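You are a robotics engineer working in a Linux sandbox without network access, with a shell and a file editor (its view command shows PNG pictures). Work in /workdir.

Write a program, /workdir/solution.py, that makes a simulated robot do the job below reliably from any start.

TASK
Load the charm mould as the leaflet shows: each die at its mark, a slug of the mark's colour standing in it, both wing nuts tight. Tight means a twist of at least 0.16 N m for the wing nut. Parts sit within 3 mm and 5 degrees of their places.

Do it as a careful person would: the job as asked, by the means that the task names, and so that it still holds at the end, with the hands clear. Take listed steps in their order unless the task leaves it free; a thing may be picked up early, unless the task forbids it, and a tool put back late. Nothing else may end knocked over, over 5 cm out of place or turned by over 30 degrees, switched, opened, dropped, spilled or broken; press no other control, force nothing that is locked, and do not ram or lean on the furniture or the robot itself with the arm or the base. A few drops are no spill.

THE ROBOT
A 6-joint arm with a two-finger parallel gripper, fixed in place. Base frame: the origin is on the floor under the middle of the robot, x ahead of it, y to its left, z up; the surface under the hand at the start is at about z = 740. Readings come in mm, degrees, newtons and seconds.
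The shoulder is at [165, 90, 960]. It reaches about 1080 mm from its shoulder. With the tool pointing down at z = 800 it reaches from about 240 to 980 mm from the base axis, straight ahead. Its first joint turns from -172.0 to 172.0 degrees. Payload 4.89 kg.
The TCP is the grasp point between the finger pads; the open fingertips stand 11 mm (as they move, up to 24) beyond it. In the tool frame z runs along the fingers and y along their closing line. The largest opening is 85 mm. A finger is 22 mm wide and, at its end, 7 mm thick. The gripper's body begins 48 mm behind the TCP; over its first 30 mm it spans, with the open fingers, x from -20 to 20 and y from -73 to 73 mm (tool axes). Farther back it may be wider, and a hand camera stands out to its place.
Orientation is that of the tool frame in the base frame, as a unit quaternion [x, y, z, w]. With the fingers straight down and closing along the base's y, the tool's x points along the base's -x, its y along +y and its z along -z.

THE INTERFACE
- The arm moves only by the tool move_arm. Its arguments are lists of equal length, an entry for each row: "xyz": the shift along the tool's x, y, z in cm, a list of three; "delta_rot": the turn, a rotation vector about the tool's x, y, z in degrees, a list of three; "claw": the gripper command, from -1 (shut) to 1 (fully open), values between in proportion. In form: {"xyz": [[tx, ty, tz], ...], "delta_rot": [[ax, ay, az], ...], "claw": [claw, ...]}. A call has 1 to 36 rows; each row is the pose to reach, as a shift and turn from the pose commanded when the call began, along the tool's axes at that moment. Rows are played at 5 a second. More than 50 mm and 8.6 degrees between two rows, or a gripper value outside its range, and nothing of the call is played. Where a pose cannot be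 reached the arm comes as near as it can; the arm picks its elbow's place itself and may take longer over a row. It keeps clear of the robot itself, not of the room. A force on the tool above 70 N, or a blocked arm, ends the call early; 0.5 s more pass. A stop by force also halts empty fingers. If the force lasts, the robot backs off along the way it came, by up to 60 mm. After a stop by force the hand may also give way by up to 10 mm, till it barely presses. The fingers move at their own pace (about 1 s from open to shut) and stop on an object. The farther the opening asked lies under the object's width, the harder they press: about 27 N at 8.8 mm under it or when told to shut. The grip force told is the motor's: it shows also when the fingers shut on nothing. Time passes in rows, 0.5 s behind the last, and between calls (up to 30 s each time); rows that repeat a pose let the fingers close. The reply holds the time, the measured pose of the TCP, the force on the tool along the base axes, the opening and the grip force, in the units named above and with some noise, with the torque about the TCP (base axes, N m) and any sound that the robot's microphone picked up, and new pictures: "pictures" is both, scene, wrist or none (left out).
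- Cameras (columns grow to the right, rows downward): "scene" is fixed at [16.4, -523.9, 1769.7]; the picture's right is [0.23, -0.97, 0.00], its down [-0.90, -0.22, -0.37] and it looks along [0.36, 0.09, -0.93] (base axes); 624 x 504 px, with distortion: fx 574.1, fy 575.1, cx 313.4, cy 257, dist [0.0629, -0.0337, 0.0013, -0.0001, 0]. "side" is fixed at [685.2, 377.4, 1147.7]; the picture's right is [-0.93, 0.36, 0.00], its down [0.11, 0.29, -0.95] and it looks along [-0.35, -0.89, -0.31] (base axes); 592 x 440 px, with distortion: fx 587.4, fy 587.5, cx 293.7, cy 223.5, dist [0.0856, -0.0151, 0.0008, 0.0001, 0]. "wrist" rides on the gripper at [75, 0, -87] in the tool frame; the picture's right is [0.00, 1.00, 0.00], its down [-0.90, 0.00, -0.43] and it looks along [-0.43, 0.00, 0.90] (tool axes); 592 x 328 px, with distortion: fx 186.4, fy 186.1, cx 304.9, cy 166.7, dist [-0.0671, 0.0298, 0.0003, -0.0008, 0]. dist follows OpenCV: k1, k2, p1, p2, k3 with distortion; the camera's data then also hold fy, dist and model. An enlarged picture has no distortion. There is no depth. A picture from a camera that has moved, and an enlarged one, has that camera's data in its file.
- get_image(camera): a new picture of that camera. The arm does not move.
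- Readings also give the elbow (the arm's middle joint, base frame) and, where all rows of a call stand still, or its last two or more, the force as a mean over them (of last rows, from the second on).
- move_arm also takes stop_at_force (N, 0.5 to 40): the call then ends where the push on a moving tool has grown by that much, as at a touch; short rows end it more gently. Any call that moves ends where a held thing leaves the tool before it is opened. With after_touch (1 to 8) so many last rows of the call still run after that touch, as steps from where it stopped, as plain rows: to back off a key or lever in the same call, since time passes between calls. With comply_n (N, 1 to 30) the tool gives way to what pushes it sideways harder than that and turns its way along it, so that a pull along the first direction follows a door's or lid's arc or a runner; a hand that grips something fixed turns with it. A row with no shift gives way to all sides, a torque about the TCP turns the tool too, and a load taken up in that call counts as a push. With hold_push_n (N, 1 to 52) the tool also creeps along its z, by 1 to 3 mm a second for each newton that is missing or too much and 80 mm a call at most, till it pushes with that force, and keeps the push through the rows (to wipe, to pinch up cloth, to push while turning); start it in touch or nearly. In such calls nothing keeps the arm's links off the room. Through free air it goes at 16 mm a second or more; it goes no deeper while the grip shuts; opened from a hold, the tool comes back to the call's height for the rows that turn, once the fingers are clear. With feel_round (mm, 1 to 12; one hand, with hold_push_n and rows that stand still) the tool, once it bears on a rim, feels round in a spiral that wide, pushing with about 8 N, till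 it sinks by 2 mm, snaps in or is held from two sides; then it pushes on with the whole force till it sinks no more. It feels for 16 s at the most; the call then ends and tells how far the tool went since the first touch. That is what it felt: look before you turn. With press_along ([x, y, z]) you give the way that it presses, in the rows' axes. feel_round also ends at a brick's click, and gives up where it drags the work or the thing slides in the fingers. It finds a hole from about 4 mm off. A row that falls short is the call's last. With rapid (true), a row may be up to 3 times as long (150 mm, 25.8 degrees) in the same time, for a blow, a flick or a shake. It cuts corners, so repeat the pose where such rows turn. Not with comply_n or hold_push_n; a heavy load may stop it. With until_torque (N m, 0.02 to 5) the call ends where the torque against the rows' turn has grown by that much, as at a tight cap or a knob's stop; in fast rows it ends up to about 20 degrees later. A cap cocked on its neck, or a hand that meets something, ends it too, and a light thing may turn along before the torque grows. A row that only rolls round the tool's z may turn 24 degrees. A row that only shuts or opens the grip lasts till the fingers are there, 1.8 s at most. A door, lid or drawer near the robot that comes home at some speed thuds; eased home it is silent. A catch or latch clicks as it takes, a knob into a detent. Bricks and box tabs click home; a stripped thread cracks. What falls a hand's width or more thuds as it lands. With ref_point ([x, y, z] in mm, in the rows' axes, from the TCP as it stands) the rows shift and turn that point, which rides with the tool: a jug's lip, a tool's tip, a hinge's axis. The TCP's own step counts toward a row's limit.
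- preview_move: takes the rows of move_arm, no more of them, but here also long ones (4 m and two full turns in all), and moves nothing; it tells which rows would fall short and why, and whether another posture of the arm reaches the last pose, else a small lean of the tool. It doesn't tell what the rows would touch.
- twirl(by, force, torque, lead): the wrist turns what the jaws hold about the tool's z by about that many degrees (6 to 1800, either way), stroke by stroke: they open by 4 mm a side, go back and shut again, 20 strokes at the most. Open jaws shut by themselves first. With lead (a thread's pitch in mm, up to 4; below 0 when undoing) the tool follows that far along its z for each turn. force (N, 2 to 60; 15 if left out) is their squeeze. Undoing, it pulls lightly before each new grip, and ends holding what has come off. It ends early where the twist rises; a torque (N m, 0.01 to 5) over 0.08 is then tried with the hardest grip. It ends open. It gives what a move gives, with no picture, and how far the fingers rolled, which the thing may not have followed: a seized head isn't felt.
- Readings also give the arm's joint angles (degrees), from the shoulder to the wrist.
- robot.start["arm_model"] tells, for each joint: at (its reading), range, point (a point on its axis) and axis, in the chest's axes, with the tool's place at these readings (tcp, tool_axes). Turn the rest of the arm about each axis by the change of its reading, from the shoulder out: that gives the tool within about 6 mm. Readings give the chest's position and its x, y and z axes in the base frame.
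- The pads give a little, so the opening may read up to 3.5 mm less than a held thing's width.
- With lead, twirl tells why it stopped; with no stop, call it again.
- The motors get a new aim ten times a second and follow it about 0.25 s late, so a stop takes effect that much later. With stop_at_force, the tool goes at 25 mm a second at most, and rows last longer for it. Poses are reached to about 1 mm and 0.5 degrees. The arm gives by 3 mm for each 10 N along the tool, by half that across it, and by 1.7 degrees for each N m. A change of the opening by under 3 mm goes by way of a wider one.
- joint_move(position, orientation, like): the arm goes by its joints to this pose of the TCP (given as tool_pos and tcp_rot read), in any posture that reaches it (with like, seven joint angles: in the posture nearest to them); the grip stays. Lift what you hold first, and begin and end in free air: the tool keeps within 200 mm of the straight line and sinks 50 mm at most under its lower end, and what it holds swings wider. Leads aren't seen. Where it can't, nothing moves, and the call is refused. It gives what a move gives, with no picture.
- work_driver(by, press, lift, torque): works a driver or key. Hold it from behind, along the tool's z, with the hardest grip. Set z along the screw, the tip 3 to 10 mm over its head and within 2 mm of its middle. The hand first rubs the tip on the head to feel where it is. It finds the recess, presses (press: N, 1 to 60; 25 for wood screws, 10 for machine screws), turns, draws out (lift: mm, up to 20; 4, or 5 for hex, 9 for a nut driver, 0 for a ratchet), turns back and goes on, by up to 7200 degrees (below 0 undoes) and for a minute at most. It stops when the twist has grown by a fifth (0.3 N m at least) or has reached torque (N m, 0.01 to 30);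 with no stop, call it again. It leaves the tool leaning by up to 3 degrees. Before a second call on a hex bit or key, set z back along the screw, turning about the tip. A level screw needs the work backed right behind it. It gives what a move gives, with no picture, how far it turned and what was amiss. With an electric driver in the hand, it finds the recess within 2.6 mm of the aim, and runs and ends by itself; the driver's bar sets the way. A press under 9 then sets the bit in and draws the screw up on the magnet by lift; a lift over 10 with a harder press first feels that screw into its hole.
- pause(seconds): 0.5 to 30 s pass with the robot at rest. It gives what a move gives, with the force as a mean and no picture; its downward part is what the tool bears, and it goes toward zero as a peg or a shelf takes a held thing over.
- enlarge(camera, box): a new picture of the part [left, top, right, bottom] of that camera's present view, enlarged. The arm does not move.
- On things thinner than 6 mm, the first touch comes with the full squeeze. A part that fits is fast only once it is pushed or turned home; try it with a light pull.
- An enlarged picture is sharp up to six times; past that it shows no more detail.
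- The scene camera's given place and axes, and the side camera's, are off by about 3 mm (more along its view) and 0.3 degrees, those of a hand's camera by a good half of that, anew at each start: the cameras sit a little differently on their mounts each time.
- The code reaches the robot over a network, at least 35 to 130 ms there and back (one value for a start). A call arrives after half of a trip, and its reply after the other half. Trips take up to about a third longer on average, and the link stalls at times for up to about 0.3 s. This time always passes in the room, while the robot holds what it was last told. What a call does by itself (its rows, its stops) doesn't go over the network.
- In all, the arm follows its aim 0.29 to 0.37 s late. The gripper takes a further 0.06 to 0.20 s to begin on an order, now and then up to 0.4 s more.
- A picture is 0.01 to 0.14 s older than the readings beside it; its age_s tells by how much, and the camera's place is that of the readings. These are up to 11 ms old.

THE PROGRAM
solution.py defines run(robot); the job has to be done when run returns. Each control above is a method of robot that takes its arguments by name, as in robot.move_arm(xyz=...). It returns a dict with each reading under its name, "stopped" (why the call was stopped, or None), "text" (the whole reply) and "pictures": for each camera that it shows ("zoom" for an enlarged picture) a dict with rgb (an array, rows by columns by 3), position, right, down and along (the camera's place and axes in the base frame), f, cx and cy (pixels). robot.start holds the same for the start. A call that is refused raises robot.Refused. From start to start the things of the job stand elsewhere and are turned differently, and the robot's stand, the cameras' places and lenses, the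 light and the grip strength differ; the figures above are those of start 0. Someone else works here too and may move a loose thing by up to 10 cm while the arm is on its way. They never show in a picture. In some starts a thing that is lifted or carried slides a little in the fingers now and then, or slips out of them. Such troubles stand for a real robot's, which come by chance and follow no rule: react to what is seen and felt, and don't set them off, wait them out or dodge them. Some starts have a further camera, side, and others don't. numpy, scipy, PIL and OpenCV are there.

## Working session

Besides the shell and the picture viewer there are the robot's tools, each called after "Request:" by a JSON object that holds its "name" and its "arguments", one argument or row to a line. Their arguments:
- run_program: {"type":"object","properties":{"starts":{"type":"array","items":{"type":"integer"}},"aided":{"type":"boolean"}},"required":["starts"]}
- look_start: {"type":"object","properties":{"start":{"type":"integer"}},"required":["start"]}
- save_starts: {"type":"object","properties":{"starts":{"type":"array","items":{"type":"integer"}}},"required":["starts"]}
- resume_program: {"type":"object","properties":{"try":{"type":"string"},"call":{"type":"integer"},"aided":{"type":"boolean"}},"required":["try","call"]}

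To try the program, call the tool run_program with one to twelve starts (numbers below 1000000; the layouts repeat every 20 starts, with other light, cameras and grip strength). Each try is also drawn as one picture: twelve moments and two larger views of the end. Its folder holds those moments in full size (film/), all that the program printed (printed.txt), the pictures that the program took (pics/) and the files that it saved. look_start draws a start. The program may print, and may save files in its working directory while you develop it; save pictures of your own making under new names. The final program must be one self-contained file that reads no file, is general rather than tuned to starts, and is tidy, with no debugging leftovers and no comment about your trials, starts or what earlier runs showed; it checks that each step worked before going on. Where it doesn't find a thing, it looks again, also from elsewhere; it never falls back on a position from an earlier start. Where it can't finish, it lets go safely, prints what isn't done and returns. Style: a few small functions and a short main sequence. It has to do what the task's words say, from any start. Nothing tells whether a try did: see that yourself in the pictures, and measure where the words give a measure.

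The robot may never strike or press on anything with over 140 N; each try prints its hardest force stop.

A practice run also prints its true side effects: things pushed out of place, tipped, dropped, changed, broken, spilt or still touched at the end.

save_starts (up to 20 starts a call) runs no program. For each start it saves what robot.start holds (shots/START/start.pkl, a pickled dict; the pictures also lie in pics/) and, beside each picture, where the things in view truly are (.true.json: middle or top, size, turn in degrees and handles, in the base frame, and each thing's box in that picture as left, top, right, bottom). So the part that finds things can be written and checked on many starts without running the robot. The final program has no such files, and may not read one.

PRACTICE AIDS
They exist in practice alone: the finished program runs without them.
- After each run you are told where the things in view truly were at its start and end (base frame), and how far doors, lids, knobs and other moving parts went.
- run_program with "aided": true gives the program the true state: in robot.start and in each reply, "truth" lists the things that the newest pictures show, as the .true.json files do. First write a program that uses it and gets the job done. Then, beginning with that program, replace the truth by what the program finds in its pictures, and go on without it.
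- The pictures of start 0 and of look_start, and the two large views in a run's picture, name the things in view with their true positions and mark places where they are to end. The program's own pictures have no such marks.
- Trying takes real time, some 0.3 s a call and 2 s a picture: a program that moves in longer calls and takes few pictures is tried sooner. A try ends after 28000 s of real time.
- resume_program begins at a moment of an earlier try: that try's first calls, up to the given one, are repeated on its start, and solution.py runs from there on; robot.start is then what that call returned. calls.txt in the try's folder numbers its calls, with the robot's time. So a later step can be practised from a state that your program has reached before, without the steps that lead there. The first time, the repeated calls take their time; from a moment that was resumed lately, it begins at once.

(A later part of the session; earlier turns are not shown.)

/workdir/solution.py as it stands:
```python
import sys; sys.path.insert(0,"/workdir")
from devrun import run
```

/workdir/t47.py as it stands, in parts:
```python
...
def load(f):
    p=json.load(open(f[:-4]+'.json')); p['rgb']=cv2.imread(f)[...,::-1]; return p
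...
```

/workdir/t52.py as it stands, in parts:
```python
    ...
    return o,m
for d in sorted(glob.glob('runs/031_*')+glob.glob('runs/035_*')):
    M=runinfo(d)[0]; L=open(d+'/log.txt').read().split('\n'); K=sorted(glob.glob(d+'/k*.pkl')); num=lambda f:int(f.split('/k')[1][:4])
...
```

Request:
{"name": "run_program", "arguments": {
  "starts": [604,711,404,401,823,828],
  "aided": true
}}

```text
start 604: the program ran to its end; ended at 1213 s after 655 calls; force stops 0; side effects: none; picture: runs/036_start604/film.png
truly, at the start (base frame, mm): flower die middle [613.0, 188.0, 751.0], turned -33.0 degrees; plastic slug middle [590.0, -344.0, 751.0], turned -101.0 degrees; star die middle [538.0, 86.0, 751.0], turned -15.0 degrees; plastic slug middle [545.0, -373.0, 751.0], turned -67.0 degrees; heart die middle [655.0, 118.0, 751.0], turned 84.0 degrees; plastic slug middle [580.0, -286.0, 751.0], turned -12.0 degrees; press bar middle [750.0, -147.0, 749.0], turned -116.0 degrees; die spring middle [524.0, -243.0, 752.0], turned 117.0 degrees; die spring middle [523.0, -182.0, 752.0], turned 21.0 degrees; wing nut middle [743.0, -316.0, 750.0], turned -129.0 degrees; wing nut middle [718.0, -411.0, 750.0], turned 39.0 degrees; mould base middle [603.0, -105.0, 792.0], turned -90.0 degrees; leaflet middle [933.0, -96.0, 873.0], turned -91.0 degrees; tall stem middle [800.0, 203.0, 818.0], turned -90.0 degrees; flower centre middle [580.0, 250.0, 746.0], turned -90.0 degrees; ladybird middle [650.0, 250.0, 746.0], turned -60.0 degrees
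truly, at the end (base frame, mm): flower die middle [610.0, -48.0, 765.0], turned -90.0 degrees; plastic slug middle [611.0, -48.0, 781.0], turned -147.0 degrees; star die middle [611.0, -105.0, 765.0], turned -90.0 degrees; plastic slug middle [610.0, -104.0, 781.0], turned -127.0 degrees; heart die middle [611.0, -161.0, 765.0], turned -90.0 degrees; plastic slug middle [611.0, -160.0, 781.0], turned -26.0 degrees; press bar middle [611.0, -105.0, 801.0], turned 90.0 degrees; die spring middle [610.0, -4.0, 822.0], turned 57.0 degrees; die spring middle [611.0, -205.0, 822.0], turned 36.0 degrees; wing nut middle [611.0, -5.0, 846.0], turned 88.0 degrees; wing nut middle [611.0, -205.0, 846.0], turned -91.0 degrees; mould base middle [604.0, -105.0, 792.0], turned -90.0 degrees; leaflet middle [933.0, -96.0, 873.0], turned -91.0 degrees
flower die: it is not where it was seen
The mould is loaded and both wing nuts are tight.

start 711: the program ran to its end; ended at 1260 s after 635 calls; force stops 0; side effects: none; picture: runs/036_start711/film.png
truly, at the start (base frame, mm): flower die middle [639.0, 195.0, 751.0], turned -12.0 degrees; plastic slug middle [622.0, -244.0, 751.0], turned 116.0 degrees; star die middle [539.0, 249.0, 751.0], turned -96.0 degrees; plastic slug middle [570.0, -218.0, 751.0], turned -10.0 degrees; heart die middle [733.0, 285.0, 751.0], turned 162.0 degrees; plastic slug middle [442.0, -73.0, 751.0], turned 28.0 degrees; press bar middle [762.0, 77.0, 749.0], turned -102.0 degrees; die spring middle [621.0, -179.0, 752.0], turned 62.0 degrees; die spring middle [534.0, -288.0, 752.0], turned -39.0 degrees; wing nut middle [688.0, -145.0, 750.0], turned -18.0 degrees; wing nut middle [654.0, -335.0, 750.0], turned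 -81.0 degrees; mould base middle [603.0, -5.0, 792.0], turned -90.0 degrees
truly, at the end (base frame, mm): flower die middle [611.0, 51.0, 765.0], turned -90.0 degrees; plastic slug middle [611.0, 52.0, 781.0], turned 60.0 degrees; star die middle [611.0, -5.0, 765.0], turned -90.0 degrees; plastic slug middle [611.0, -5.0, 781.0], turned -26.0 degrees; heart die middle [611.0, -61.0, 765.0], turned -90.0 degrees; plastic slug middle [611.0, -61.0, 781.0], turned -33.0 degrees; press bar middle [610.0, -5.0, 801.0], turned 90.0 degrees; die spring middle [611.0, -105.0, 822.0], turned -15.0 degrees; die spring middle [610.0, 95.0, 822.0], turned -80.0 degrees; wing nut middle [611.0, 95.0, 846.0], turned 91.0 degrees; wing nut middle [611.0, -105.0, 846.0], turned -88.0 degrees; mould base middle [604.0, -5.0, 792.0], turned -90.0 degrees; leaflet middle [951.0, 85.0, 873.0], turned -92.0 degrees
right spring: it is not where it was seen
The mould is loaded and both wing nuts are tight.

start 404: the program ran to its end; ended at 1155 s after 582 calls; force stops 0; side effects: none; picture: runs/036_start404/film.png
truly, at the start (base frame, mm): flower die middle [613.0, 188.0, 751.0], turned -33.0 degrees; plastic slug middle [590.0, -344.0, 751.0], turned -101.0 degrees; star die middle [538.0, 86.0, 751.0], turned -15.0 degrees; plastic slug middle [545.0, -373.0, 751.0], turned -67.0 degrees; heart die middle [655.0, 118.0, 751.0], turned 84.0 degrees; plastic slug middle [580.0, -286.0, 751.0], turned -12.0 degrees; press bar middle [750.0, -147.0, 749.0], turned -116.0 degrees; die spring middle [524.0, -243.0, 752.0], turned 117.0 degrees; die spring middle [523.0, -182.0, 752.0], turned 21.0 degrees; wing nut middle [743.0, -316.0, 750.0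], turned -129.0 degrees; wing nut middle [718.0, -411.0, 750.0], turned 39.0 degrees; mould base middle [603.0, -105.0, 792.0], turned -90.0 degrees
truly, at the end (base frame, mm): flower die middle [611.0, -49.0, 765.0], turned -90.0 degrees; plastic slug middle [612.0, -49.0, 781.0], turned -158.0 degrees; star die middle [611.0, -105.0, 765.0], turned -90.0 degrees; plastic slug middle [612.0, -105.0, 781.0], turned -127.0 degrees; heart die middle [611.0, -160.0, 765.0], turned -90.0 degrees; plastic slug middle [611.0, -161.0, 781.0], turned -41.0 degrees; press bar middle [610.0, -105.0, 801.0], turned 90.0 degrees; die spring middle [611.0, -5.0, 822.0], turned 42.0 degrees; die spring middle [610.0, -205.0, 822.0], turned -113.0 degrees; wing nut middle [611.0, -205.0, 846.0], turned 90.0 degrees; wing nut middle [611.0, -5.0, 846.0], turned -90.0 degrees; mould base middle [604.0, -105.0, 792.0], turned -90.0 degrees; leaflet middle [933.0, -96.0, 873.0], turned -91.0 degrees
The mould is loaded and both wing nuts are tight.

start 401: the program ran to its end; ended at 1349 s after 699 calls; force stops 0; side effects: none; picture: runs/036_start401/film.png
truly, at the start (base frame, mm): flower die middle [791.0, -393.0, 751.0], turned -26.0 degrees; plastic slug middle [298.0, -639.0, 751.0], turned -172.0 degrees; star die middle [702.0, -324.0, 751.0], turned -20.0 degrees; plastic slug middle [536.0, -713.0, 751.0], turned 116.0 degrees; heart die middle [791.0, -495.0, 751.0], turned 85.0 degrees; plastic slug middle [475.0, -714.0, 751.0], turned 104.0 degrees; press bar middle [660.0, -630.0, 749.0], turned -111.0 degrees; die spring middle [402.0, -537.0, 752.0], turned 137.0 degrees; die spring middle [526.0, -433.0, 752.0], turned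 15.0 degrees; wing nut middle [433.0, -887.0, 750.0], turned 0.0 degrees; wing nut middle [433.0, -684.0, 750.0], turned 30.0 degrees; mould base middle [529.0, -536.0, 792.0], turned -135.0 degrees; flower centre middle [764.0, -269.0, 746.0], turned -135.0 degrees
truly, at the end (base frame, mm): flower die middle [573.0, -503.0, 765.0], turned -135.0 degrees; plastic slug middle [573.0, -502.0, 781.0], turned 128.0 degrees; star die middle [533.0, -542.0, 765.0], turned -135.0 degrees; plastic slug middle [533.0, -542.0, 781.0], turned 42.0 degrees; heart die middle [494.0, -582.0, 765.0], turned -135.0 degrees; plastic slug middle [494.0, -581.0, 781.0], turned 24.0 degrees; press bar middle [534.0, -543.0, 801.0], turned -135.0 degrees; die spring middle [464.0, -614.0, 822.0], turned 11.0 degrees; die spring middle [605.0, -472.0, 822.0], turned -68.0 degrees; wing nut middle [463.0, -613.0, 846.0], turned -134.0 degrees; wing nut middle [605.0, -472.0, 846.0], turned 45.0 degrees; mould base middle [529.0, -537.0, 792.0], turned -135.0 degrees; leaflet middle [707.0, -846.0, 873.0], turned -134.0 degrees
heart die: it slipped out of the fingers
left spring: it slipped out of the fingers
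The mould is loaded and both wing nuts are tight.

start 823: the program ran to its end; ended at 1095 s after 525 calls; force stops 0; side effects: none; picture: runs/036_start823/film.png
truly, at the start (base frame, mm): flower die middle [464.0, 229.0, 751.0], turned -41.0 degrees; plastic slug middle [443.0, -171.0, 751.0], turned 32.0 degrees; star die middle [422.0, 32.0, 751.0], turned -94.0 degrees; plastic slug middle [486.0, -21.0, 751.0], turned -169.0 degrees; heart die middle [591.0, 250.0, 751.0], turned 138.0 degrees; plastic slug middle [479.0, -63.0, 751.0], turned -109.0 degrees; press bar middle [706.0, 45.0, 749.0], turned -90.0 degrees; die spring middle [709.0, -121.0, 752.0], turned 130.0 degrees; die spring middle [646.0, 161.0, 752.0], turned 67.0 degrees; wing nut middle [670.0, -177.0, 750.0], turned -43.0 degrees; wing nut middle [693.0, -290.0, 750.0], turned -149.0 degrees; flower centre middle [530.0, 400.0, 746.0], turned -90.0 degrees; flower centre middle [530.0, 470.0, 746.0], turned -90.0 degrees; ladybird middle [600.0, 400.0, 746.0], turned -60.0 degrees; flower centre middle [530.0, 540.0, 746.0], turned -90.0 degrees; flower centre middle [600.0, 470.0, 746.0], turned -90.0 degrees
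truly, at the end (base frame, mm): flower die middle [560.0, 101.0, 765.0], turned -90.0 degrees; plastic slug middle [560.0, 101.0, 781.0], turned -14.0 degrees; star die middle [560.0, 45.0, 765.0], turned -91.0 degrees; plastic slug middle [559.0, 45.0, 781.0], turned 146.0 degrees; heart die middle [560.0, -11.0, 765.0], turned -90.0 degrees; plastic slug middle [559.0, -11.0, 781.0], turned 175.0 degrees; press bar middle [560.0, 45.0, 801.0], turned 90.0 degrees; die spring middle [561.0, -55.0, 822.0], turned 56.0 degrees; die spring middle [561.0, 145.0, 822.0], turned 157.0 degrees; wing nut middle [560.0, 145.0, 846.0], turned 90.0 degrees; wing nut middle [560.0, -55.0, 846.0], turned 89.0 degrees; mould base middle [553.0, 45.0, 792.0], turned -90.0 degrees; leaflet middle [898.0, 111.0, 873.0], turned -91.0 degrees
The mould is loaded and both wing nuts are tight.

start 828: the program ran to its end; ended at 1117 s after 537 calls; force stops 0; side effects: none; picture: runs/036_start828/film.png
truly, at the start (base frame, mm): flower die middle [739.0, -399.0, 751.0], turned -171.0 degrees; plastic slug middle [177.0, -583.0, 751.0], turned -105.0 degrees; star die middle [565.0, -270.0, 751.0], turned -29.0 degrees; plastic slug middle [338.0, -529.0, 751.0], turned -118.0 degrees; heart die middle [663.0, -303.0, 751.0], turned -120.0 degrees; plastic slug middle [341.0, -600.0, 751.0], turned -83.0 degrees; press bar middle [581.0, -554.0, 749.0], turned 39.0 degrees; die spring middle [472.0, -323.0, 752.0], turned 47.0 degrees; die spring middle [403.0, -638.0, 752.0], turned 71.0 degrees; wing nut middle [304.0, -713.0, 750.0], turned -128.0 degrees; wing nut middle [239.0, -773.0, 750.0], turned -34.0 degrees
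truly, at the end (base frame, mm): flower die middle [538.0, -396.0, 765.0], turned -136.0 degrees; plastic slug middle [538.0, -396.0, 781.0], turned -151.0 degrees; star die middle [498.0, -435.0, 765.0], turned -136.0 degrees; plastic slug middle [499.0, -436.0, 781.0], turned -179.0 degrees; heart die middle [458.0, -475.0, 765.0], turned -136.0 degrees; plastic slug middle [459.0, -475.0, 781.0], turned -129.0 degrees; press bar middle [499.0, -436.0, 801.0], turned -135.0 degrees; die spring middle [570.0, -366.0, 822.0], turned -44.0 degrees; die spring middle [428.0, -507.0, 822.0], turned 36.0 degrees; wing nut middle [569.0, -365.0, 846.0], turned 43.0 degrees; wing nut middle [427.0, -506.0, 846.0], turned -136.0 degrees; mould base middle [493.0, -431.0, 792.0], turned -135.0 degrees; leaflet middle [753.0, -619.0, 873.0], turned -135.0 degrees
The mould is loaded and both wing nuts are tight.
```

```bash
cd /workdir; sed -i "s#runs/035_\*#runs/036_*#" t49.py && python3 t49.py | cut -c1-98; sed -i "s#glob.glob('runs/031_\*')+glob.glob('runs/035_\*')#glob.glob('runs/036_*')#" t52.py; python3 t52.py; grep -h "wring 0.28" runs/036_*/log.txt | cut -c1-70
```

```text
401 197 16 before [-0.7  0.1] opened [-0.63  0.03] seen [-0.76 -0.23] F [0.14, 0.13, 0.75] toolx [
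401 232 10 before [ 0.1  -0.26] opened [ 0.1  -0.26] seen [-0.1  -0.82] F [0.13, 0.23, 2.08] toolx
401 265 8 before [-0.77 -0.5 ] opened [-0.7  -0.57] seen [-0.48 -0.43] F [0.01, 0.01, 2.19] toolx 
404 142 3 before [ 0.11 -0.01] opened [ 0.01 -0.01] seen [0.78 0.35] F [-0.27, 0.17, 3.34] toolx [
404 186 12 before [-0.75  0.08] opened [-0.75 -0.02] seen [-0.16  0.52] F [-0.15, -0.02, 0.78] too
404 225 16 before [-0.06 -0.1 ] opened [-0.06 -0.1 ] seen [ 0.9  -0.14] F [-0.57, 0.12, 2.55] tool
604 188 9 before [-0.75  0.22] opened [-0.55  0.02] seen [-0.67 -0.15] F [-0.26, -0.05, 1.29] tool
604 217 8 before [-0.19 -0.42] opened [-0.29 -0.42] seen [-0.53 -0.38] F [-0.05, 0.1, 1.42] toolx 
604 273 33 before [-0.19 -0.2 ] opened [-0.19 -0.2 ] seen [0.05 0.11] F [-0.46, 0.26, 2.72] toolx 
711 209 33 before [-0.01 -0.33] opened [-0.01 -0.33] seen [-0.49 -0.24] F [-0.05, 0.11, 0.1] toolx
711 243 12 before [-0.32 -0.02] opened [-0.32 -0.12] seen [-0.05 -0.05] F [-0.3, 0.12, 2.4] toolx 
711 271 4 before [-0.49 -0.08] opened [-0.39 -0.08] seen [0.51 0.33] F [-0.46, 0.33, 3.81] toolx [
823 148 15 before [-0.46 -0.11] opened [-0.26 -0.01] seen [-0.53 -0.08] F [-0.45, 0.13, 2.36] tool
823 172 3 before [0.35 0.17] opened [ 0.46 -1.03] seen [-0.45 -0.32] F [-0.27, -0.14, 2.0] toolx [
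823 199 6 before [0.08 0.35] opened [0.18 0.25] seen [-0.05 -0.09] F [-0.02, -0.3, 1.06] toolx [-1
828 142 9 before [-0.92 -0.5 ] opened [-0.78 -0.5 ] seen [-0.34 -0.11] F [-0.31, 0.1, 1.78] toolx 
828 166 3 before [0.27 0.52] opened [0.13 0.66] seen [0.01 0.28] F [0.01, 0.27, 2.06] toolx [-1. -
828 192 4 before [-0.11  0.09] opened [-0.11  0.09] seen [-0.21 -0.26] F [-0.27, 0.69, 2.72] toolx
[-0.27 -0.05 -0.23 -0.14 -0.14 -0.1 ] [0.38 0.27 0.34 0.35 0.46 0.32]
seen-before [ 0.12 -0.04] [0.48 0.32]
seen-opened [0.09 0.05] [0.49 0.34]
036 401 press m33/1 p31/3 m19/2 p18/3 | [1.4 1.4 1.4]
036 401 left  m55/1 p52/2 m42/0 p42/1 | [0. 0. 0.]
036 401 right m55/1 p55/0 R41/0 m42/4 p41/2 | [0. 0. 0.]
036 404 press m20/3 p20/3 | [0. 0. 0.]
036 404 left  m42/3 p41/1 | [0. 0. 0.]
036 404 right m42/1 p42/0 | [0. 0. 0.]
036 604 press m22/0 p19/2 | [0. 0. 0.]
036 604 left  m41/0 p40/1 | [0. 0. 0.]
036 604 right m42/0 p40/0 | [0. 1. 0.]
036 711 press m18/1 p18/0 | [0. 0. 0.]
036 711 left  m44/3 p42/3 | [0. 0. 0.]
036 711 right m42/2 p41/1 | [0. 0. 0.]
036 823 press m20/1 p18/1 | [0. 0. 0.]
036 823 left  m39/1 p38/0 | [0. 0. 0.]
036 823 right m43/1 p41/1 | [0. 0. 0.]
036 828 press m20/1 p20/0 | [0. 0. 0.]
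036 828 left  m54/0 p51/0 m41/2 p40/1 | [0. 0. 0.]
036 828 right m43/1 p41/0 | [0. 0. 0.]
[677] wring 0.28 done T[-0.1, 0.11, 0.28] cpu 0.0
[696] wring 0.28 done T[0.1, 0.36, 0.32] cpu 0.0
[557] wring 0.28 done T[-0.07, 0.08, 0.33] cpu 0.0
[579] wring 0.28 done T[-0.02, -0.04, 0.31] cpu 0.0
[633] wring 0.28 done T[-0.04, -0.02, 0.28] cpu 0.0
[652] wring 0.28 done T[0.01, -0.05, 0.28] cpu 0.0
[616] wring 0.28 done T[0.01, -0.01, 0.28] cpu 0.0
[632] wring 0.28 done T[-0.04, -0.03, 0.27] cpu 0.0
[508] wring 0.28 done T[0.01, -0.06, 0.29] cpu 0.0
[522] wring 0.28 done T[-0.01, 0.0, 0.29] cpu 0.0
[516] wring 0.28 done T[0.22, 0.24, 0.28] cpu 0.0
[534] wring 0.28 done T[-0.02, -0.06, 0.32] cpu 0.0
```

```bash
cd /workdir && cp -r src src_v5 && cp core.py solution.py && python3 -c "import solution"
```

```text
(no output)
```

Request:
{"name": "run_program", "arguments": {
  "starts": [900,901,902,903,904,905,906,907,908,909],
  "aided": false
}}

```text
start 900: the program ran to its end; ended at 1220 s after 567 calls; force stops 0; side effects: none; picture: runs/037_start900/film.png
truly, at the start (base frame, mm): flower die middle [517.0, -247.0, 751.0], turned 94.0 degrees; plastic slug middle [153.0, -655.0, 751.0], turned 39.0 degrees; star die middle [415.0, -305.0, 751.0], turned -2.0 degrees; plastic slug middle [351.0, -483.0, 751.0], turned 57.0 degrees; heart die middle [625.0, -276.0, 751.0], turned 141.0 degrees; plastic slug middle [300.0, -668.0, 751.0], turned -18.0 degrees; press bar middle [383.0, -704.0, 749.0], turned -148.0 degrees; die spring middle [252.0, -795.0, 752.0], turned 132.0 degrees; die spring middle [293.0, -525.0, 752.0], turned -62.0 degrees; wing nut middle [370.0, -867.0, 750.0], turned -48.0 degrees; wing nut middle [167.0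, -618.0, 750.0], turned -37.0 degrees; flower centre middle [658.0, -233.0, 746.0], turned -135.0 degrees; flower centre middle [707.0, -184.0, 746.0], turned -135.0 degrees; ladybird middle [707.0, -283.0, 746.0], turned -105.0 degrees
truly, at the end (base frame, mm): flower die middle [467.0, -467.0, 765.0], turned -135.0 degrees; plastic slug middle [467.0, -467.0, 781.0], turned -5.0 degrees; star die middle [428.0, -507.0, 765.0], turned -135.0 degrees; plastic slug middle [428.0, -506.0, 781.0], turned -33.0 degrees; heart die middle [388.0, -546.0, 765.0], turned -135.0 degrees; plastic slug middle [388.0, -547.0, 781.0], turned -78.0 degrees; press bar middle [427.0, -506.0, 801.0], turned 45.0 degrees; die spring middle [357.0, -576.0, 822.0], turned 73.0 degrees; die spring middle [498.0, -436.0, 822.0], turned -164.0 degrees; wing nut middle [357.0, -577.0, 846.0], turned -135.0 degrees; wing nut middle [499.0, -436.0, 846.0], turned -135.0 degrees; mould base middle [423.0, -501.0, 792.0], turned -135.0 degrees; leaflet middle [636.0, -713.0, 873.0], turned -135.0 degrees
flower die: it is not where it was seen
The mould is loaded and both wing nuts are tight.

start 901: the program ran to its end; ended at 1234 s after 615 calls; force stops 0; side effects: none; picture: runs/037_start901/film.png
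truly, at the start (base frame, mm): flower die middle [791.0, -393.0, 751.0], turned -26.0 degrees; plastic slug middle [298.0, -639.0, 751.0], turned -172.0 degrees; star die middle [702.0, -324.0, 751.0], turned -20.0 degrees; plastic slug middle [536.0, -713.0, 751.0], turned 116.0 degrees; heart die middle [791.0, -495.0, 751.0], turned 85.0 degrees; plastic slug middle [475.0, -714.0, 751.0], turned 104.0 degrees; press bar middle [660.0, -630.0, 749.0], turned -111.0 degrees; die spring middle [402.0, -537.0, 752.0], turned 137.0 degrees; die spring middle [526.0, -433.0, 752.0], turned 15.0 degrees; wing nut middle [433.0, -887.0, 750.0], turned 0.0 degrees; wing nut middle [433.0, -684.0, 750.0], turned 30.0 degrees
truly, at the end (base frame, mm): flower die middle [573.0, -503.0, 765.0], turned -135.0 degrees; plastic slug middle [573.0, -503.0, 781.0], turned 128.0 degrees; star die middle [534.0, -542.0, 765.0], turned -135.0 degrees; plastic slug middle [534.0, -543.0, 781.0], turned 40.0 degrees; heart die middle [494.0, -582.0, 765.0], turned -136.0 degrees; plastic slug middle [494.0, -582.0, 781.0], turned 43.0 degrees; press bar middle [534.0, -543.0, 801.0], turned -135.0 degrees; die spring middle [605.0, -472.0, 822.0], turned 76.0 degrees; die spring middle [464.0, -613.0, 822.0], turned -61.0 degrees; wing nut middle [463.0, -613.0, 846.0], turned -136.0 degrees; wing nut middle [605.0, -472.0, 846.0], turned 46.0 degrees; mould base middle [529.0, -537.0, 792.0], turned -135.0 degrees; leaflet middle [707.0, -846.0, 873.0], turned -134.0 degrees
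The mould is loaded and both wing nuts are tight.

start 902: the program ran to its end; ended at 1163 s after 590 calls; force stops 0; side effects: none; picture: runs/037_start902/film.png
truly, at the start (base frame, mm): flower die middle [545.0, 344.0, 751.0], turned -5.0 degrees; plastic slug middle [665.0, -240.0, 751.0], turned 164.0 degrees; star die middle [392.0, 184.0, 751.0], turned 119.0 degrees; plastic slug middle [714.0, -37.0, 751.0], turned -170.0 degrees; heart die middle [684.0, 293.0, 751.0], turned 90.0 degrees; plastic slug middle [611.0, -135.0, 751.0], turned 66.0 degrees; press bar middle [659.0, 64.0, 749.0], turned -89.0 degrees; die spring middle [751.0, -14.0, 752.0], turned -87.0 degrees; die spring middle [737.0, -212.0, 752.0], turned 158.0 degrees; wing nut middle [697.0, -130.0, 750.0], turned -134.0 degrees; wing nut middle [656.0, -306.0, 750.0], turned -146.0 degrees
truly, at the end (base frame, mm): flower die middle [561.0, 102.0, 765.0], turned -90.0 degrees; plastic slug middle [560.0, 100.0, 781.0], turned 44.0 degrees; star die middle [560.0, 46.0, 765.0], turned -90.0 degrees; plastic slug middle [560.0, 46.0, 781.0], turned 114.0 degrees; heart die middle [560.0, -11.0, 765.0], turned -90.0 degrees; plastic slug middle [560.0, -12.0, 781.0], turned 35.0 degrees; press bar middle [561.0, 45.0, 801.0], turned -90.0 degrees; die spring middle [561.0, -54.0, 822.0], turned 156.0 degrees; die spring middle [562.0, 146.0, 822.0], turned -127.0 degrees; wing nut middle [561.0, 145.0, 846.0], turned -89.0 degrees; wing nut middle [560.0, -55.0, 846.0], turned 91.0 degrees; mould base middle [553.0, 45.0, 792.0], turned -90.0 degrees; leaflet middle [909.0, 80.0, 873.0], turned -91.0 degrees
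The mould is loaded and both wing nuts are tight.

start 903: the program ran to its end; ended at 1073 s after 529 calls; force stops 0; side effects: none; picture: runs/037_start903/film.png
truly, at the start (base frame, mm): flower die middle [464.0, 229.0, 751.0], turned -41.0 degrees; plastic slug middle [443.0, -171.0, 751.0], turned 32.0 degrees; star die middle [422.0, 32.0, 751.0], turned -94.0 degrees; plastic slug middle [486.0, -21.0, 751.0], turned -169.0 degrees; heart die middle [590.0, 250.0, 751.0], turned 138.0 degrees; plastic slug middle [479.0, -63.0, 751.0], turned -109.0 degrees; press bar middle [706.0, 45.0, 749.0], turned -90.0 degrees; die spring middle [709.0, -121.0, 752.0], turned 130.0 degrees; die spring middle [646.0, 161.0, 752.0], turned 67.0 degrees; wing nut middle [670.0, -177.0, 750.0], turned -43.0 degrees; wing nut middle [693.0, -290.0, 750.0], turned -149.0 degrees; mould base middle [553.0, 45.0, 792.0], turned -90.0 degrees
truly, at the end (base frame, mm): flower die middle [559.0, 101.0, 765.0], turned -90.0 degrees; plastic slug middle [558.0, 101.0, 781.0], turned -13.0 degrees; star die middle [559.0, 45.0, 765.0], turned -90.0 degrees; plastic slug middle [559.0, 46.0, 781.0], turned 166.0 degrees; heart die middle [559.0, -11.0, 765.0], turned -90.0 degrees; plastic slug middle [559.0, -11.0, 781.0], turned 164.0 degrees; press bar middle [560.0, 45.0, 801.0], turned -90.0 degrees; die spring middle [560.0, -55.0, 822.0], turned 56.0 degrees; die spring middle [560.0, 145.0, 822.0], turned 158.0 degrees; wing nut middle [560.0, -55.0, 846.0], turned -89.0 degrees; wing nut middle [559.0, 145.0, 846.0], turned -88.0 degrees; mould base middle [552.0, 45.0, 792.0], turned -90.0 degrees; leaflet middle [898.0, 111.0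, 873.0], turned -91.0 degrees
The mould is loaded and both wing nuts are tight.

start 904: the program ran to its end; ended at 1164 s after 608 calls; force stops 0; side effects: none; picture: runs/037_start904/film.png
truly, at the start (base frame, mm): flower die middle [613.0, 188.0, 751.0], turned -33.0 degrees; plastic slug middle [590.0, -345.0, 751.0], turned -101.0 degrees; star die middle [538.0, 85.0, 751.0], turned -15.0 degrees; plastic slug middle [545.0, -373.0, 751.0], turned -67.0 degrees; heart die middle [655.0, 118.0, 751.0], turned 84.0 degrees; plastic slug middle [580.0, -286.0, 751.0], turned -12.0 degrees; press bar middle [750.0, -147.0, 749.0], turned -116.0 degrees; die spring middle [524.0, -244.0, 752.0], turned 117.0 degrees; die spring middle [523.0, -182.0, 752.0], turned 21.0 degrees; wing nut middle [742.0, -317.0, 750.0], turned -129.0 degrees; wing nut middle [718.0, -412.0, 750.0], turned 39.0 degrees; mould base middle [603.0, -105.0, 792.0], turned -90.0 degrees
truly, at the end (base frame, mm): flower die middle [611.0, -50.0, 765.0], turned -90.0 degrees; plastic slug middle [612.0, -50.0, 781.0], turned -147.0 degrees; star die middle [611.0, -105.0, 765.0], turned -90.0 degrees; plastic slug middle [612.0, -105.0, 781.0], turned -126.0 degrees; heart die middle [611.0, -161.0, 765.0], turned -90.0 degrees; plastic slug middle [612.0, -162.0, 781.0], turned -57.0 degrees; press bar middle [611.0, -105.0, 801.0], turned 90.0 degrees; die spring middle [610.0, -5.0, 822.0], turned -4.0 degrees; die spring middle [610.0, -205.0, 822.0], turned 7.0 degrees; wing nut middle [611.0, -5.0, 846.0], turned 90.0 degrees; wing nut middle [611.0, -205.0, 846.0], turned -92.0 degrees; mould base middle [604.0, -105.0, 792.0], turned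 -90.0 degrees; leaflet middle [933.0, -96.0, 873.0], turned -91.0 degrees
The mould is loaded and both wing nuts are tight.

start 905: the program ran to its end; ended at 1147 s after 592 calls; force stops 0; side effects: none; picture: runs/037_start905/film.png
truly, at the start (base frame, mm): flower die middle [593.0, 267.0, 751.0], turned -162.0 degrees; plastic slug middle [493.0, -44.0, 751.0], turned -82.0 degrees; star die middle [519.0, 222.0, 751.0], turned 108.0 degrees; plastic slug middle [732.0, -136.0, 751.0], turned -48.0 degrees; heart die middle [698.0, 357.0, 751.0], turned 64.0 degrees; plastic slug middle [467.0, 13.0, 751.0], turned -87.0 degrees; press bar middle [746.0, 51.0, 749.0], turned -93.0 degrees; die spring middle [511.0, -148.0, 752.0], turned -168.0 degrees; die spring middle [568.0, -101.0, 752.0], turned -157.0 degrees; wing nut middle [675.0, -183.0, 750.0], turned -102.0 degrees; wing nut middle [625.0, -227.0, 750.0], turned 30.0 degrees
truly, at the end (base frame, mm): flower die middle [610.0, 150.0, 765.0], turned -90.0 degrees; plastic slug middle [610.0, 149.0, 781.0], turned 23.0 degrees; star die middle [610.0, 94.0, 765.0], turned -90.0 degrees; plastic slug middle [610.0, 95.0, 781.0], turned -108.0 degrees; heart die middle [610.0, 38.0, 765.0], turned -90.0 degrees; plastic slug middle [610.0, 39.0, 781.0], turned -147.0 degrees; press bar middle [610.0, 94.0, 801.0], turned 90.0 degrees; die spring middle [609.0, -5.0, 822.0], turned 131.0 degrees; die spring middle [610.0, 194.0, 822.0], turned -35.0 degrees; wing nut middle [610.0, 194.0, 846.0], turned 90.0 degrees; wing nut middle [610.0, -6.0, 846.0], turned -91.0 degrees; mould base middle [603.0, 94.0, 792.0], turned -90.0 degrees; leaflet middle [923.0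, 39.0, 873.0], turned -89.0 degrees
The mould is loaded and both wing nuts are tight.

start 906: the program ran to its end; ended at 1308 s after 669 calls; force stops 0; side effects: none; picture: runs/037_start906/film.png
truly, at the start (base frame, mm): flower die middle [491.0, -255.0, 751.0], turned 162.0 degrees; plastic slug middle [226.0, -578.0, 751.0], turned 150.0 degrees; star die middle [359.0, -287.0, 751.0], turned 85.0 degrees; plastic slug middle [257.0, -637.0, 751.0], turned -48.0 degrees; heart die middle [665.0, -411.0, 751.0], turned 0.0 degrees; plastic slug middle [329.0, -339.0, 751.0], turned 3.0 degrees; press bar middle [484.0, -630.0, 749.0], turned -139.0 degrees; die spring middle [366.0, -609.0, 752.0], turned 131.0 degrees; die spring middle [640.0, -508.0, 752.0], turned -58.0 degrees; wing nut middle [282.0, -783.0, 750.0], turned 73.0 degrees; wing nut middle [329.0, -725.0, 750.0], turned 2.0 degrees; flower centre middle [693.0, -198.0, 746.0], turned -135.0 degrees; ladybird middle [742.0, -248.0, 746.0], turned -105.0 degrees; flower centre middle [742.0, -149.0, 746.0], turned -135.0 degrees; flower centre middle [792.0, -198.0, 746.0], turned -135.0 degrees; tall stem middle [815.0, -387.0, 818.0], turned -135.0 degrees
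truly, at the end (base frame, mm): flower die middle [504.0, -432.0, 765.0], turned -135.0 degrees; plastic slug middle [503.0, -432.0, 781.0], turned 105.0 degrees; star die middle [464.0, -472.0, 765.0], turned -135.0 degrees; plastic slug middle [464.0, -471.0, 781.0], turned -108.0 degrees; heart die middle [424.0, -511.0, 765.0], turned -135.0 degrees; plastic slug middle [424.0, -511.0, 781.0], turned -57.0 degrees; press bar middle [463.0, -471.0, 801.0], turned -135.0 degrees; die spring middle [534.0, -400.0, 822.0], turned 101.0 degrees; die spring middle [393.0, -541.0, 822.0], turned -148.0 degrees; wing nut middle [393.0, -542.0, 846.0], turned 43.0 degrees; wing nut middle [534.0, -401.0, 846.0], turned -137.0 degrees; mould base middle [459.0, -466.0, 792.0], turned -135.0 degrees; leaflet middle [660.0, -751.0, 873.0], turned -143.0 degrees
heart die: it is not where it was seen
The mould is loaded and both wing nuts are tight.

start 907: the program ran to its end; ended at 1318 s after 648 calls; force stops 0; side effects: none; picture: runs/037_start907/film.png
truly, at the start (base frame, mm): flower die middle [642.0, 240.0, 751.0], turned -115.0 degrees; plastic slug middle [588.0, -114.0, 751.0], turned -7.0 degrees; star die middle [416.0, 257.0, 751.0], turned 176.0 degrees; plastic slug middle [562.0, -161.0, 751.0], turned -172.0 degrees; heart die middle [728.0, 234.0, 751.0], turned 124.0 degrees; plastic slug middle [528.0, -189.0, 751.0], turned -160.0 degrees; press bar middle [708.0, 44.0, 749.0], turned -77.0 degrees; die spring middle [545.0, -275.0, 752.0], turned 179.0 degrees; die spring middle [603.0, -154.0, 752.0], turned 166.0 degrees; wing nut middle [808.0, -97.0, 750.0], turned -64.0 degrees; wing nut middle [800.0,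 -150.0, 750.0], turned -178.0 degrees; flower centre middle [580.0, 400.0, 746.0], turned -90.0 degrees; flower centre middle [580.0, 470.0, 746.0], turned -90.0 degrees; ladybird middle [650.0, 400.0, 746.0], turned -60.0 degrees; flower centre middle [650.0, 470.0, 746.0], turned -90.0 degrees; flower centre middle [580.0, 540.0, 746.0], turned -90.0 degrees
truly, at the end (base frame, mm): flower die middle [610.0, 100.0, 765.0], turned -90.0 degrees; plastic slug middle [610.0, 101.0, 781.0], turned -8.0 degrees; star die middle [610.0, 44.0, 765.0], turned -90.0 degrees; plastic slug middle [610.0, 44.0, 781.0], turned 128.0 degrees; heart die middle [611.0, -12.0, 765.0], turned -90.0 degrees; plastic slug middle [610.0, -11.0, 781.0], turned 80.0 degrees; press bar middle [611.0, 44.0, 801.0], turned -90.0 degrees; die spring middle [611.0, 144.0, 822.0], turned -68.0 degrees; die spring middle [611.0, -56.0, 822.0], turned 113.0 degrees; wing nut middle [610.0, 144.0, 846.0], turned 91.0 degrees; wing nut middle [610.0, -56.0, 846.0], turned 89.0 degrees; mould base middle [603.0, 44.0, 792.0], turned -90.0 degrees; leaflet middle [951.0, 2.0, 873.0], turned -87.0 degrees
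star die: it is not where it was seen
left wing nut: the hand met something on its way down
The mould is loaded and both wing nuts are tight.

start 908: the program ran to its end; ended at 1321 s after 694 calls; force stops 0; side effects: none; picture: runs/037_start908/film.png
truly, at the start (base frame, mm): flower die middle [740.0, -399.0, 751.0], turned -171.0 degrees; plastic slug middle [177.0, -583.0, 751.0], turned -105.0 degrees; star die middle [565.0, -270.0, 751.0], turned -29.0 degrees; plastic slug middle [338.0, -529.0, 751.0], turned -118.0 degrees; heart die middle [663.0, -303.0, 751.0], turned -120.0 degrees; plastic slug middle [341.0, -600.0, 751.0], turned -83.0 degrees; press bar middle [581.0, -554.0, 749.0], turned 39.0 degrees; die spring middle [473.0, -323.0, 752.0], turned 47.0 degrees; die spring middle [403.0, -638.0, 752.0], turned 72.0 degrees; wing nut middle [304.0, -713.0, 750.0], turned -128.0 degrees; wing nut middle [239.0, -773.0, 750.0], turned -34.0 degrees; mould base middle [494.0, -430.0, 792.0], turned -135.0 degrees
truly, at the end (base frame, mm): flower die middle [539.0, -396.0, 765.0], turned -135.0 degrees; plastic slug middle [538.0, -396.0, 781.0], turned -150.0 degrees; star die middle [499.0, -436.0, 765.0], turned -135.0 degrees; plastic slug middle [499.0, -436.0, 781.0], turned -120.0 degrees; heart die middle [459.0, -475.0, 765.0], turned -135.0 degrees; plastic slug middle [459.0, -476.0, 781.0], turned -69.0 degrees; press bar middle [498.0, -435.0, 801.0], turned -135.0 degrees; die spring middle [569.0, -364.0, 822.0], turned -44.0 degrees; die spring middle [427.0, -506.0, 822.0], turned 22.0 degrees; wing nut middle [569.0, -365.0, 846.0], turned 45.0 degrees; wing nut middle [428.0, -506.0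, 846.0], turned -136.0 degrees; mould base middle [494.0, -430.0, 792.0], turned -135.0 degrees; leaflet middle [753.0, -619.0, 873.0], turned -135.0 degrees
slug for the star: it slipped out of the fingers
slug for the heart: it slipped out of the fingers
right spring: it is not where it was seen
The mould is loaded and both wing nuts are tight.

start 909: the program ran to its end; ended at 1221 s after 610 calls; force stops 0; side effects: none; picture: runs/037_start909/film.png
truly, at the start (base frame, mm): flower die middle [546.0, -269.0, 751.0], turned -76.0 degrees; plastic slug middle [431.0, -600.0, 751.0], turned -98.0 degrees; star die middle [634.0, -240.0, 751.0], turned -115.0 degrees; plastic slug middle [469.0, -662.0, 751.0], turned 52.0 degrees; heart die middle [673.0, -303.0, 751.0], turned -18.0 degrees; plastic slug middle [392.0, -485.0, 751.0], turned -3.0 degrees; press bar middle [671.0, -573.0, 749.0], turned -128.0 degrees; die spring middle [565.0, -583.0, 752.0], turned -111.0 degrees; die spring middle [425.0, -670.0, 752.0], turned 167.0 degrees; wing nut middle [395.0, -803.0, 750.0], turned -170.0 degrees; wing nut middle [363.0, -717.0, 750.0], turned 68.0 degrees; mould base middle [529.0, -465.0, 792.0], turned -135.0 degrees
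truly, at the end (base frame, mm): flower die middle [574.0, -431.0, 765.0], turned -136.0 degrees; plastic slug middle [575.0, -431.0, 781.0], turned -113.0 degrees; star die middle [534.0, -470.0, 765.0], turned -135.0 degrees; plastic slug middle [535.0, -471.0, 781.0], turned 36.0 degrees; heart die middle [494.0, -509.0, 765.0], turned -135.0 degrees; plastic slug middle [496.0, -510.0, 781.0], turned -64.0 degrees; press bar middle [534.0, -470.0, 801.0], turned -135.0 degrees; die spring middle [605.0, -399.0, 822.0], turned 173.0 degrees; die spring middle [462.0, -540.0, 822.0], turned 20.0 degrees; wing nut middle [463.0, -540.0, 846.0], turned 43.0 degrees; wing nut middle [605.0, -400.0, 846.0], turned -136.0 degrees; mould base middle [529.0, -465.0, 792.0], turned -135.0 degrees; leaflet middle [769.0, -708.0, 873.0], turned -139.0 degrees
flower die: it is not where it was seen
flower die: it slipped out of the fingers
The mould is loaded and both wing nuts are tight.
```

```bash
cd /workdir && python3 - <<'E'
import glob,json,os
fs=sorted(glob.glob('runs/037_start907/pics/*_zoom.json'),key=lambda f:int(os.path.basename(f).split('_')[0]))
sel=[(os.path.basename(f)[:-10],[round(x) for x in json.load(open(f))['position']]) for f in fs[-32:]]
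print(*[f"{a}:{b}" for a,b in sel])
E
```

```text
339:[480, -239, 900] 350:[611, 69, 980] 359:[528, 44, 1012] 360:[528, 44, 1012] 362:[637, -187, 1119] 363:[637, -187, 1119] 367:[537, -118, 899] 376:[609, 20, 979] 385:[607, 21, 942] 394:[529, 46, 1013] 395:[529, 46, 1013] 397:[635, -186, 1116] 398:[635, -186, 1117] 405:[639, 196, 1118] 407:[435, 194, 1116] 409:[438, -188, 1119] 411:[638, -184, 1119] 413:[526, 48, 1013] 415:[636, -185, 1117] 416:[636, -185, 1117] 420:[772, -32, 893] 531:[528, 46, 1010] 533:[641, -185, 1122] 534:[641, -184, 1122] 539:[698, -152, 873] 554:[529, 43, 1011] 556:[634, -187, 1120] 557:[634, -187, 1120] 560:[435, -186, 1116] 561:[435, -186, 1116] 565:[484, -87, 894] 673:[525, 45, 1012]
```

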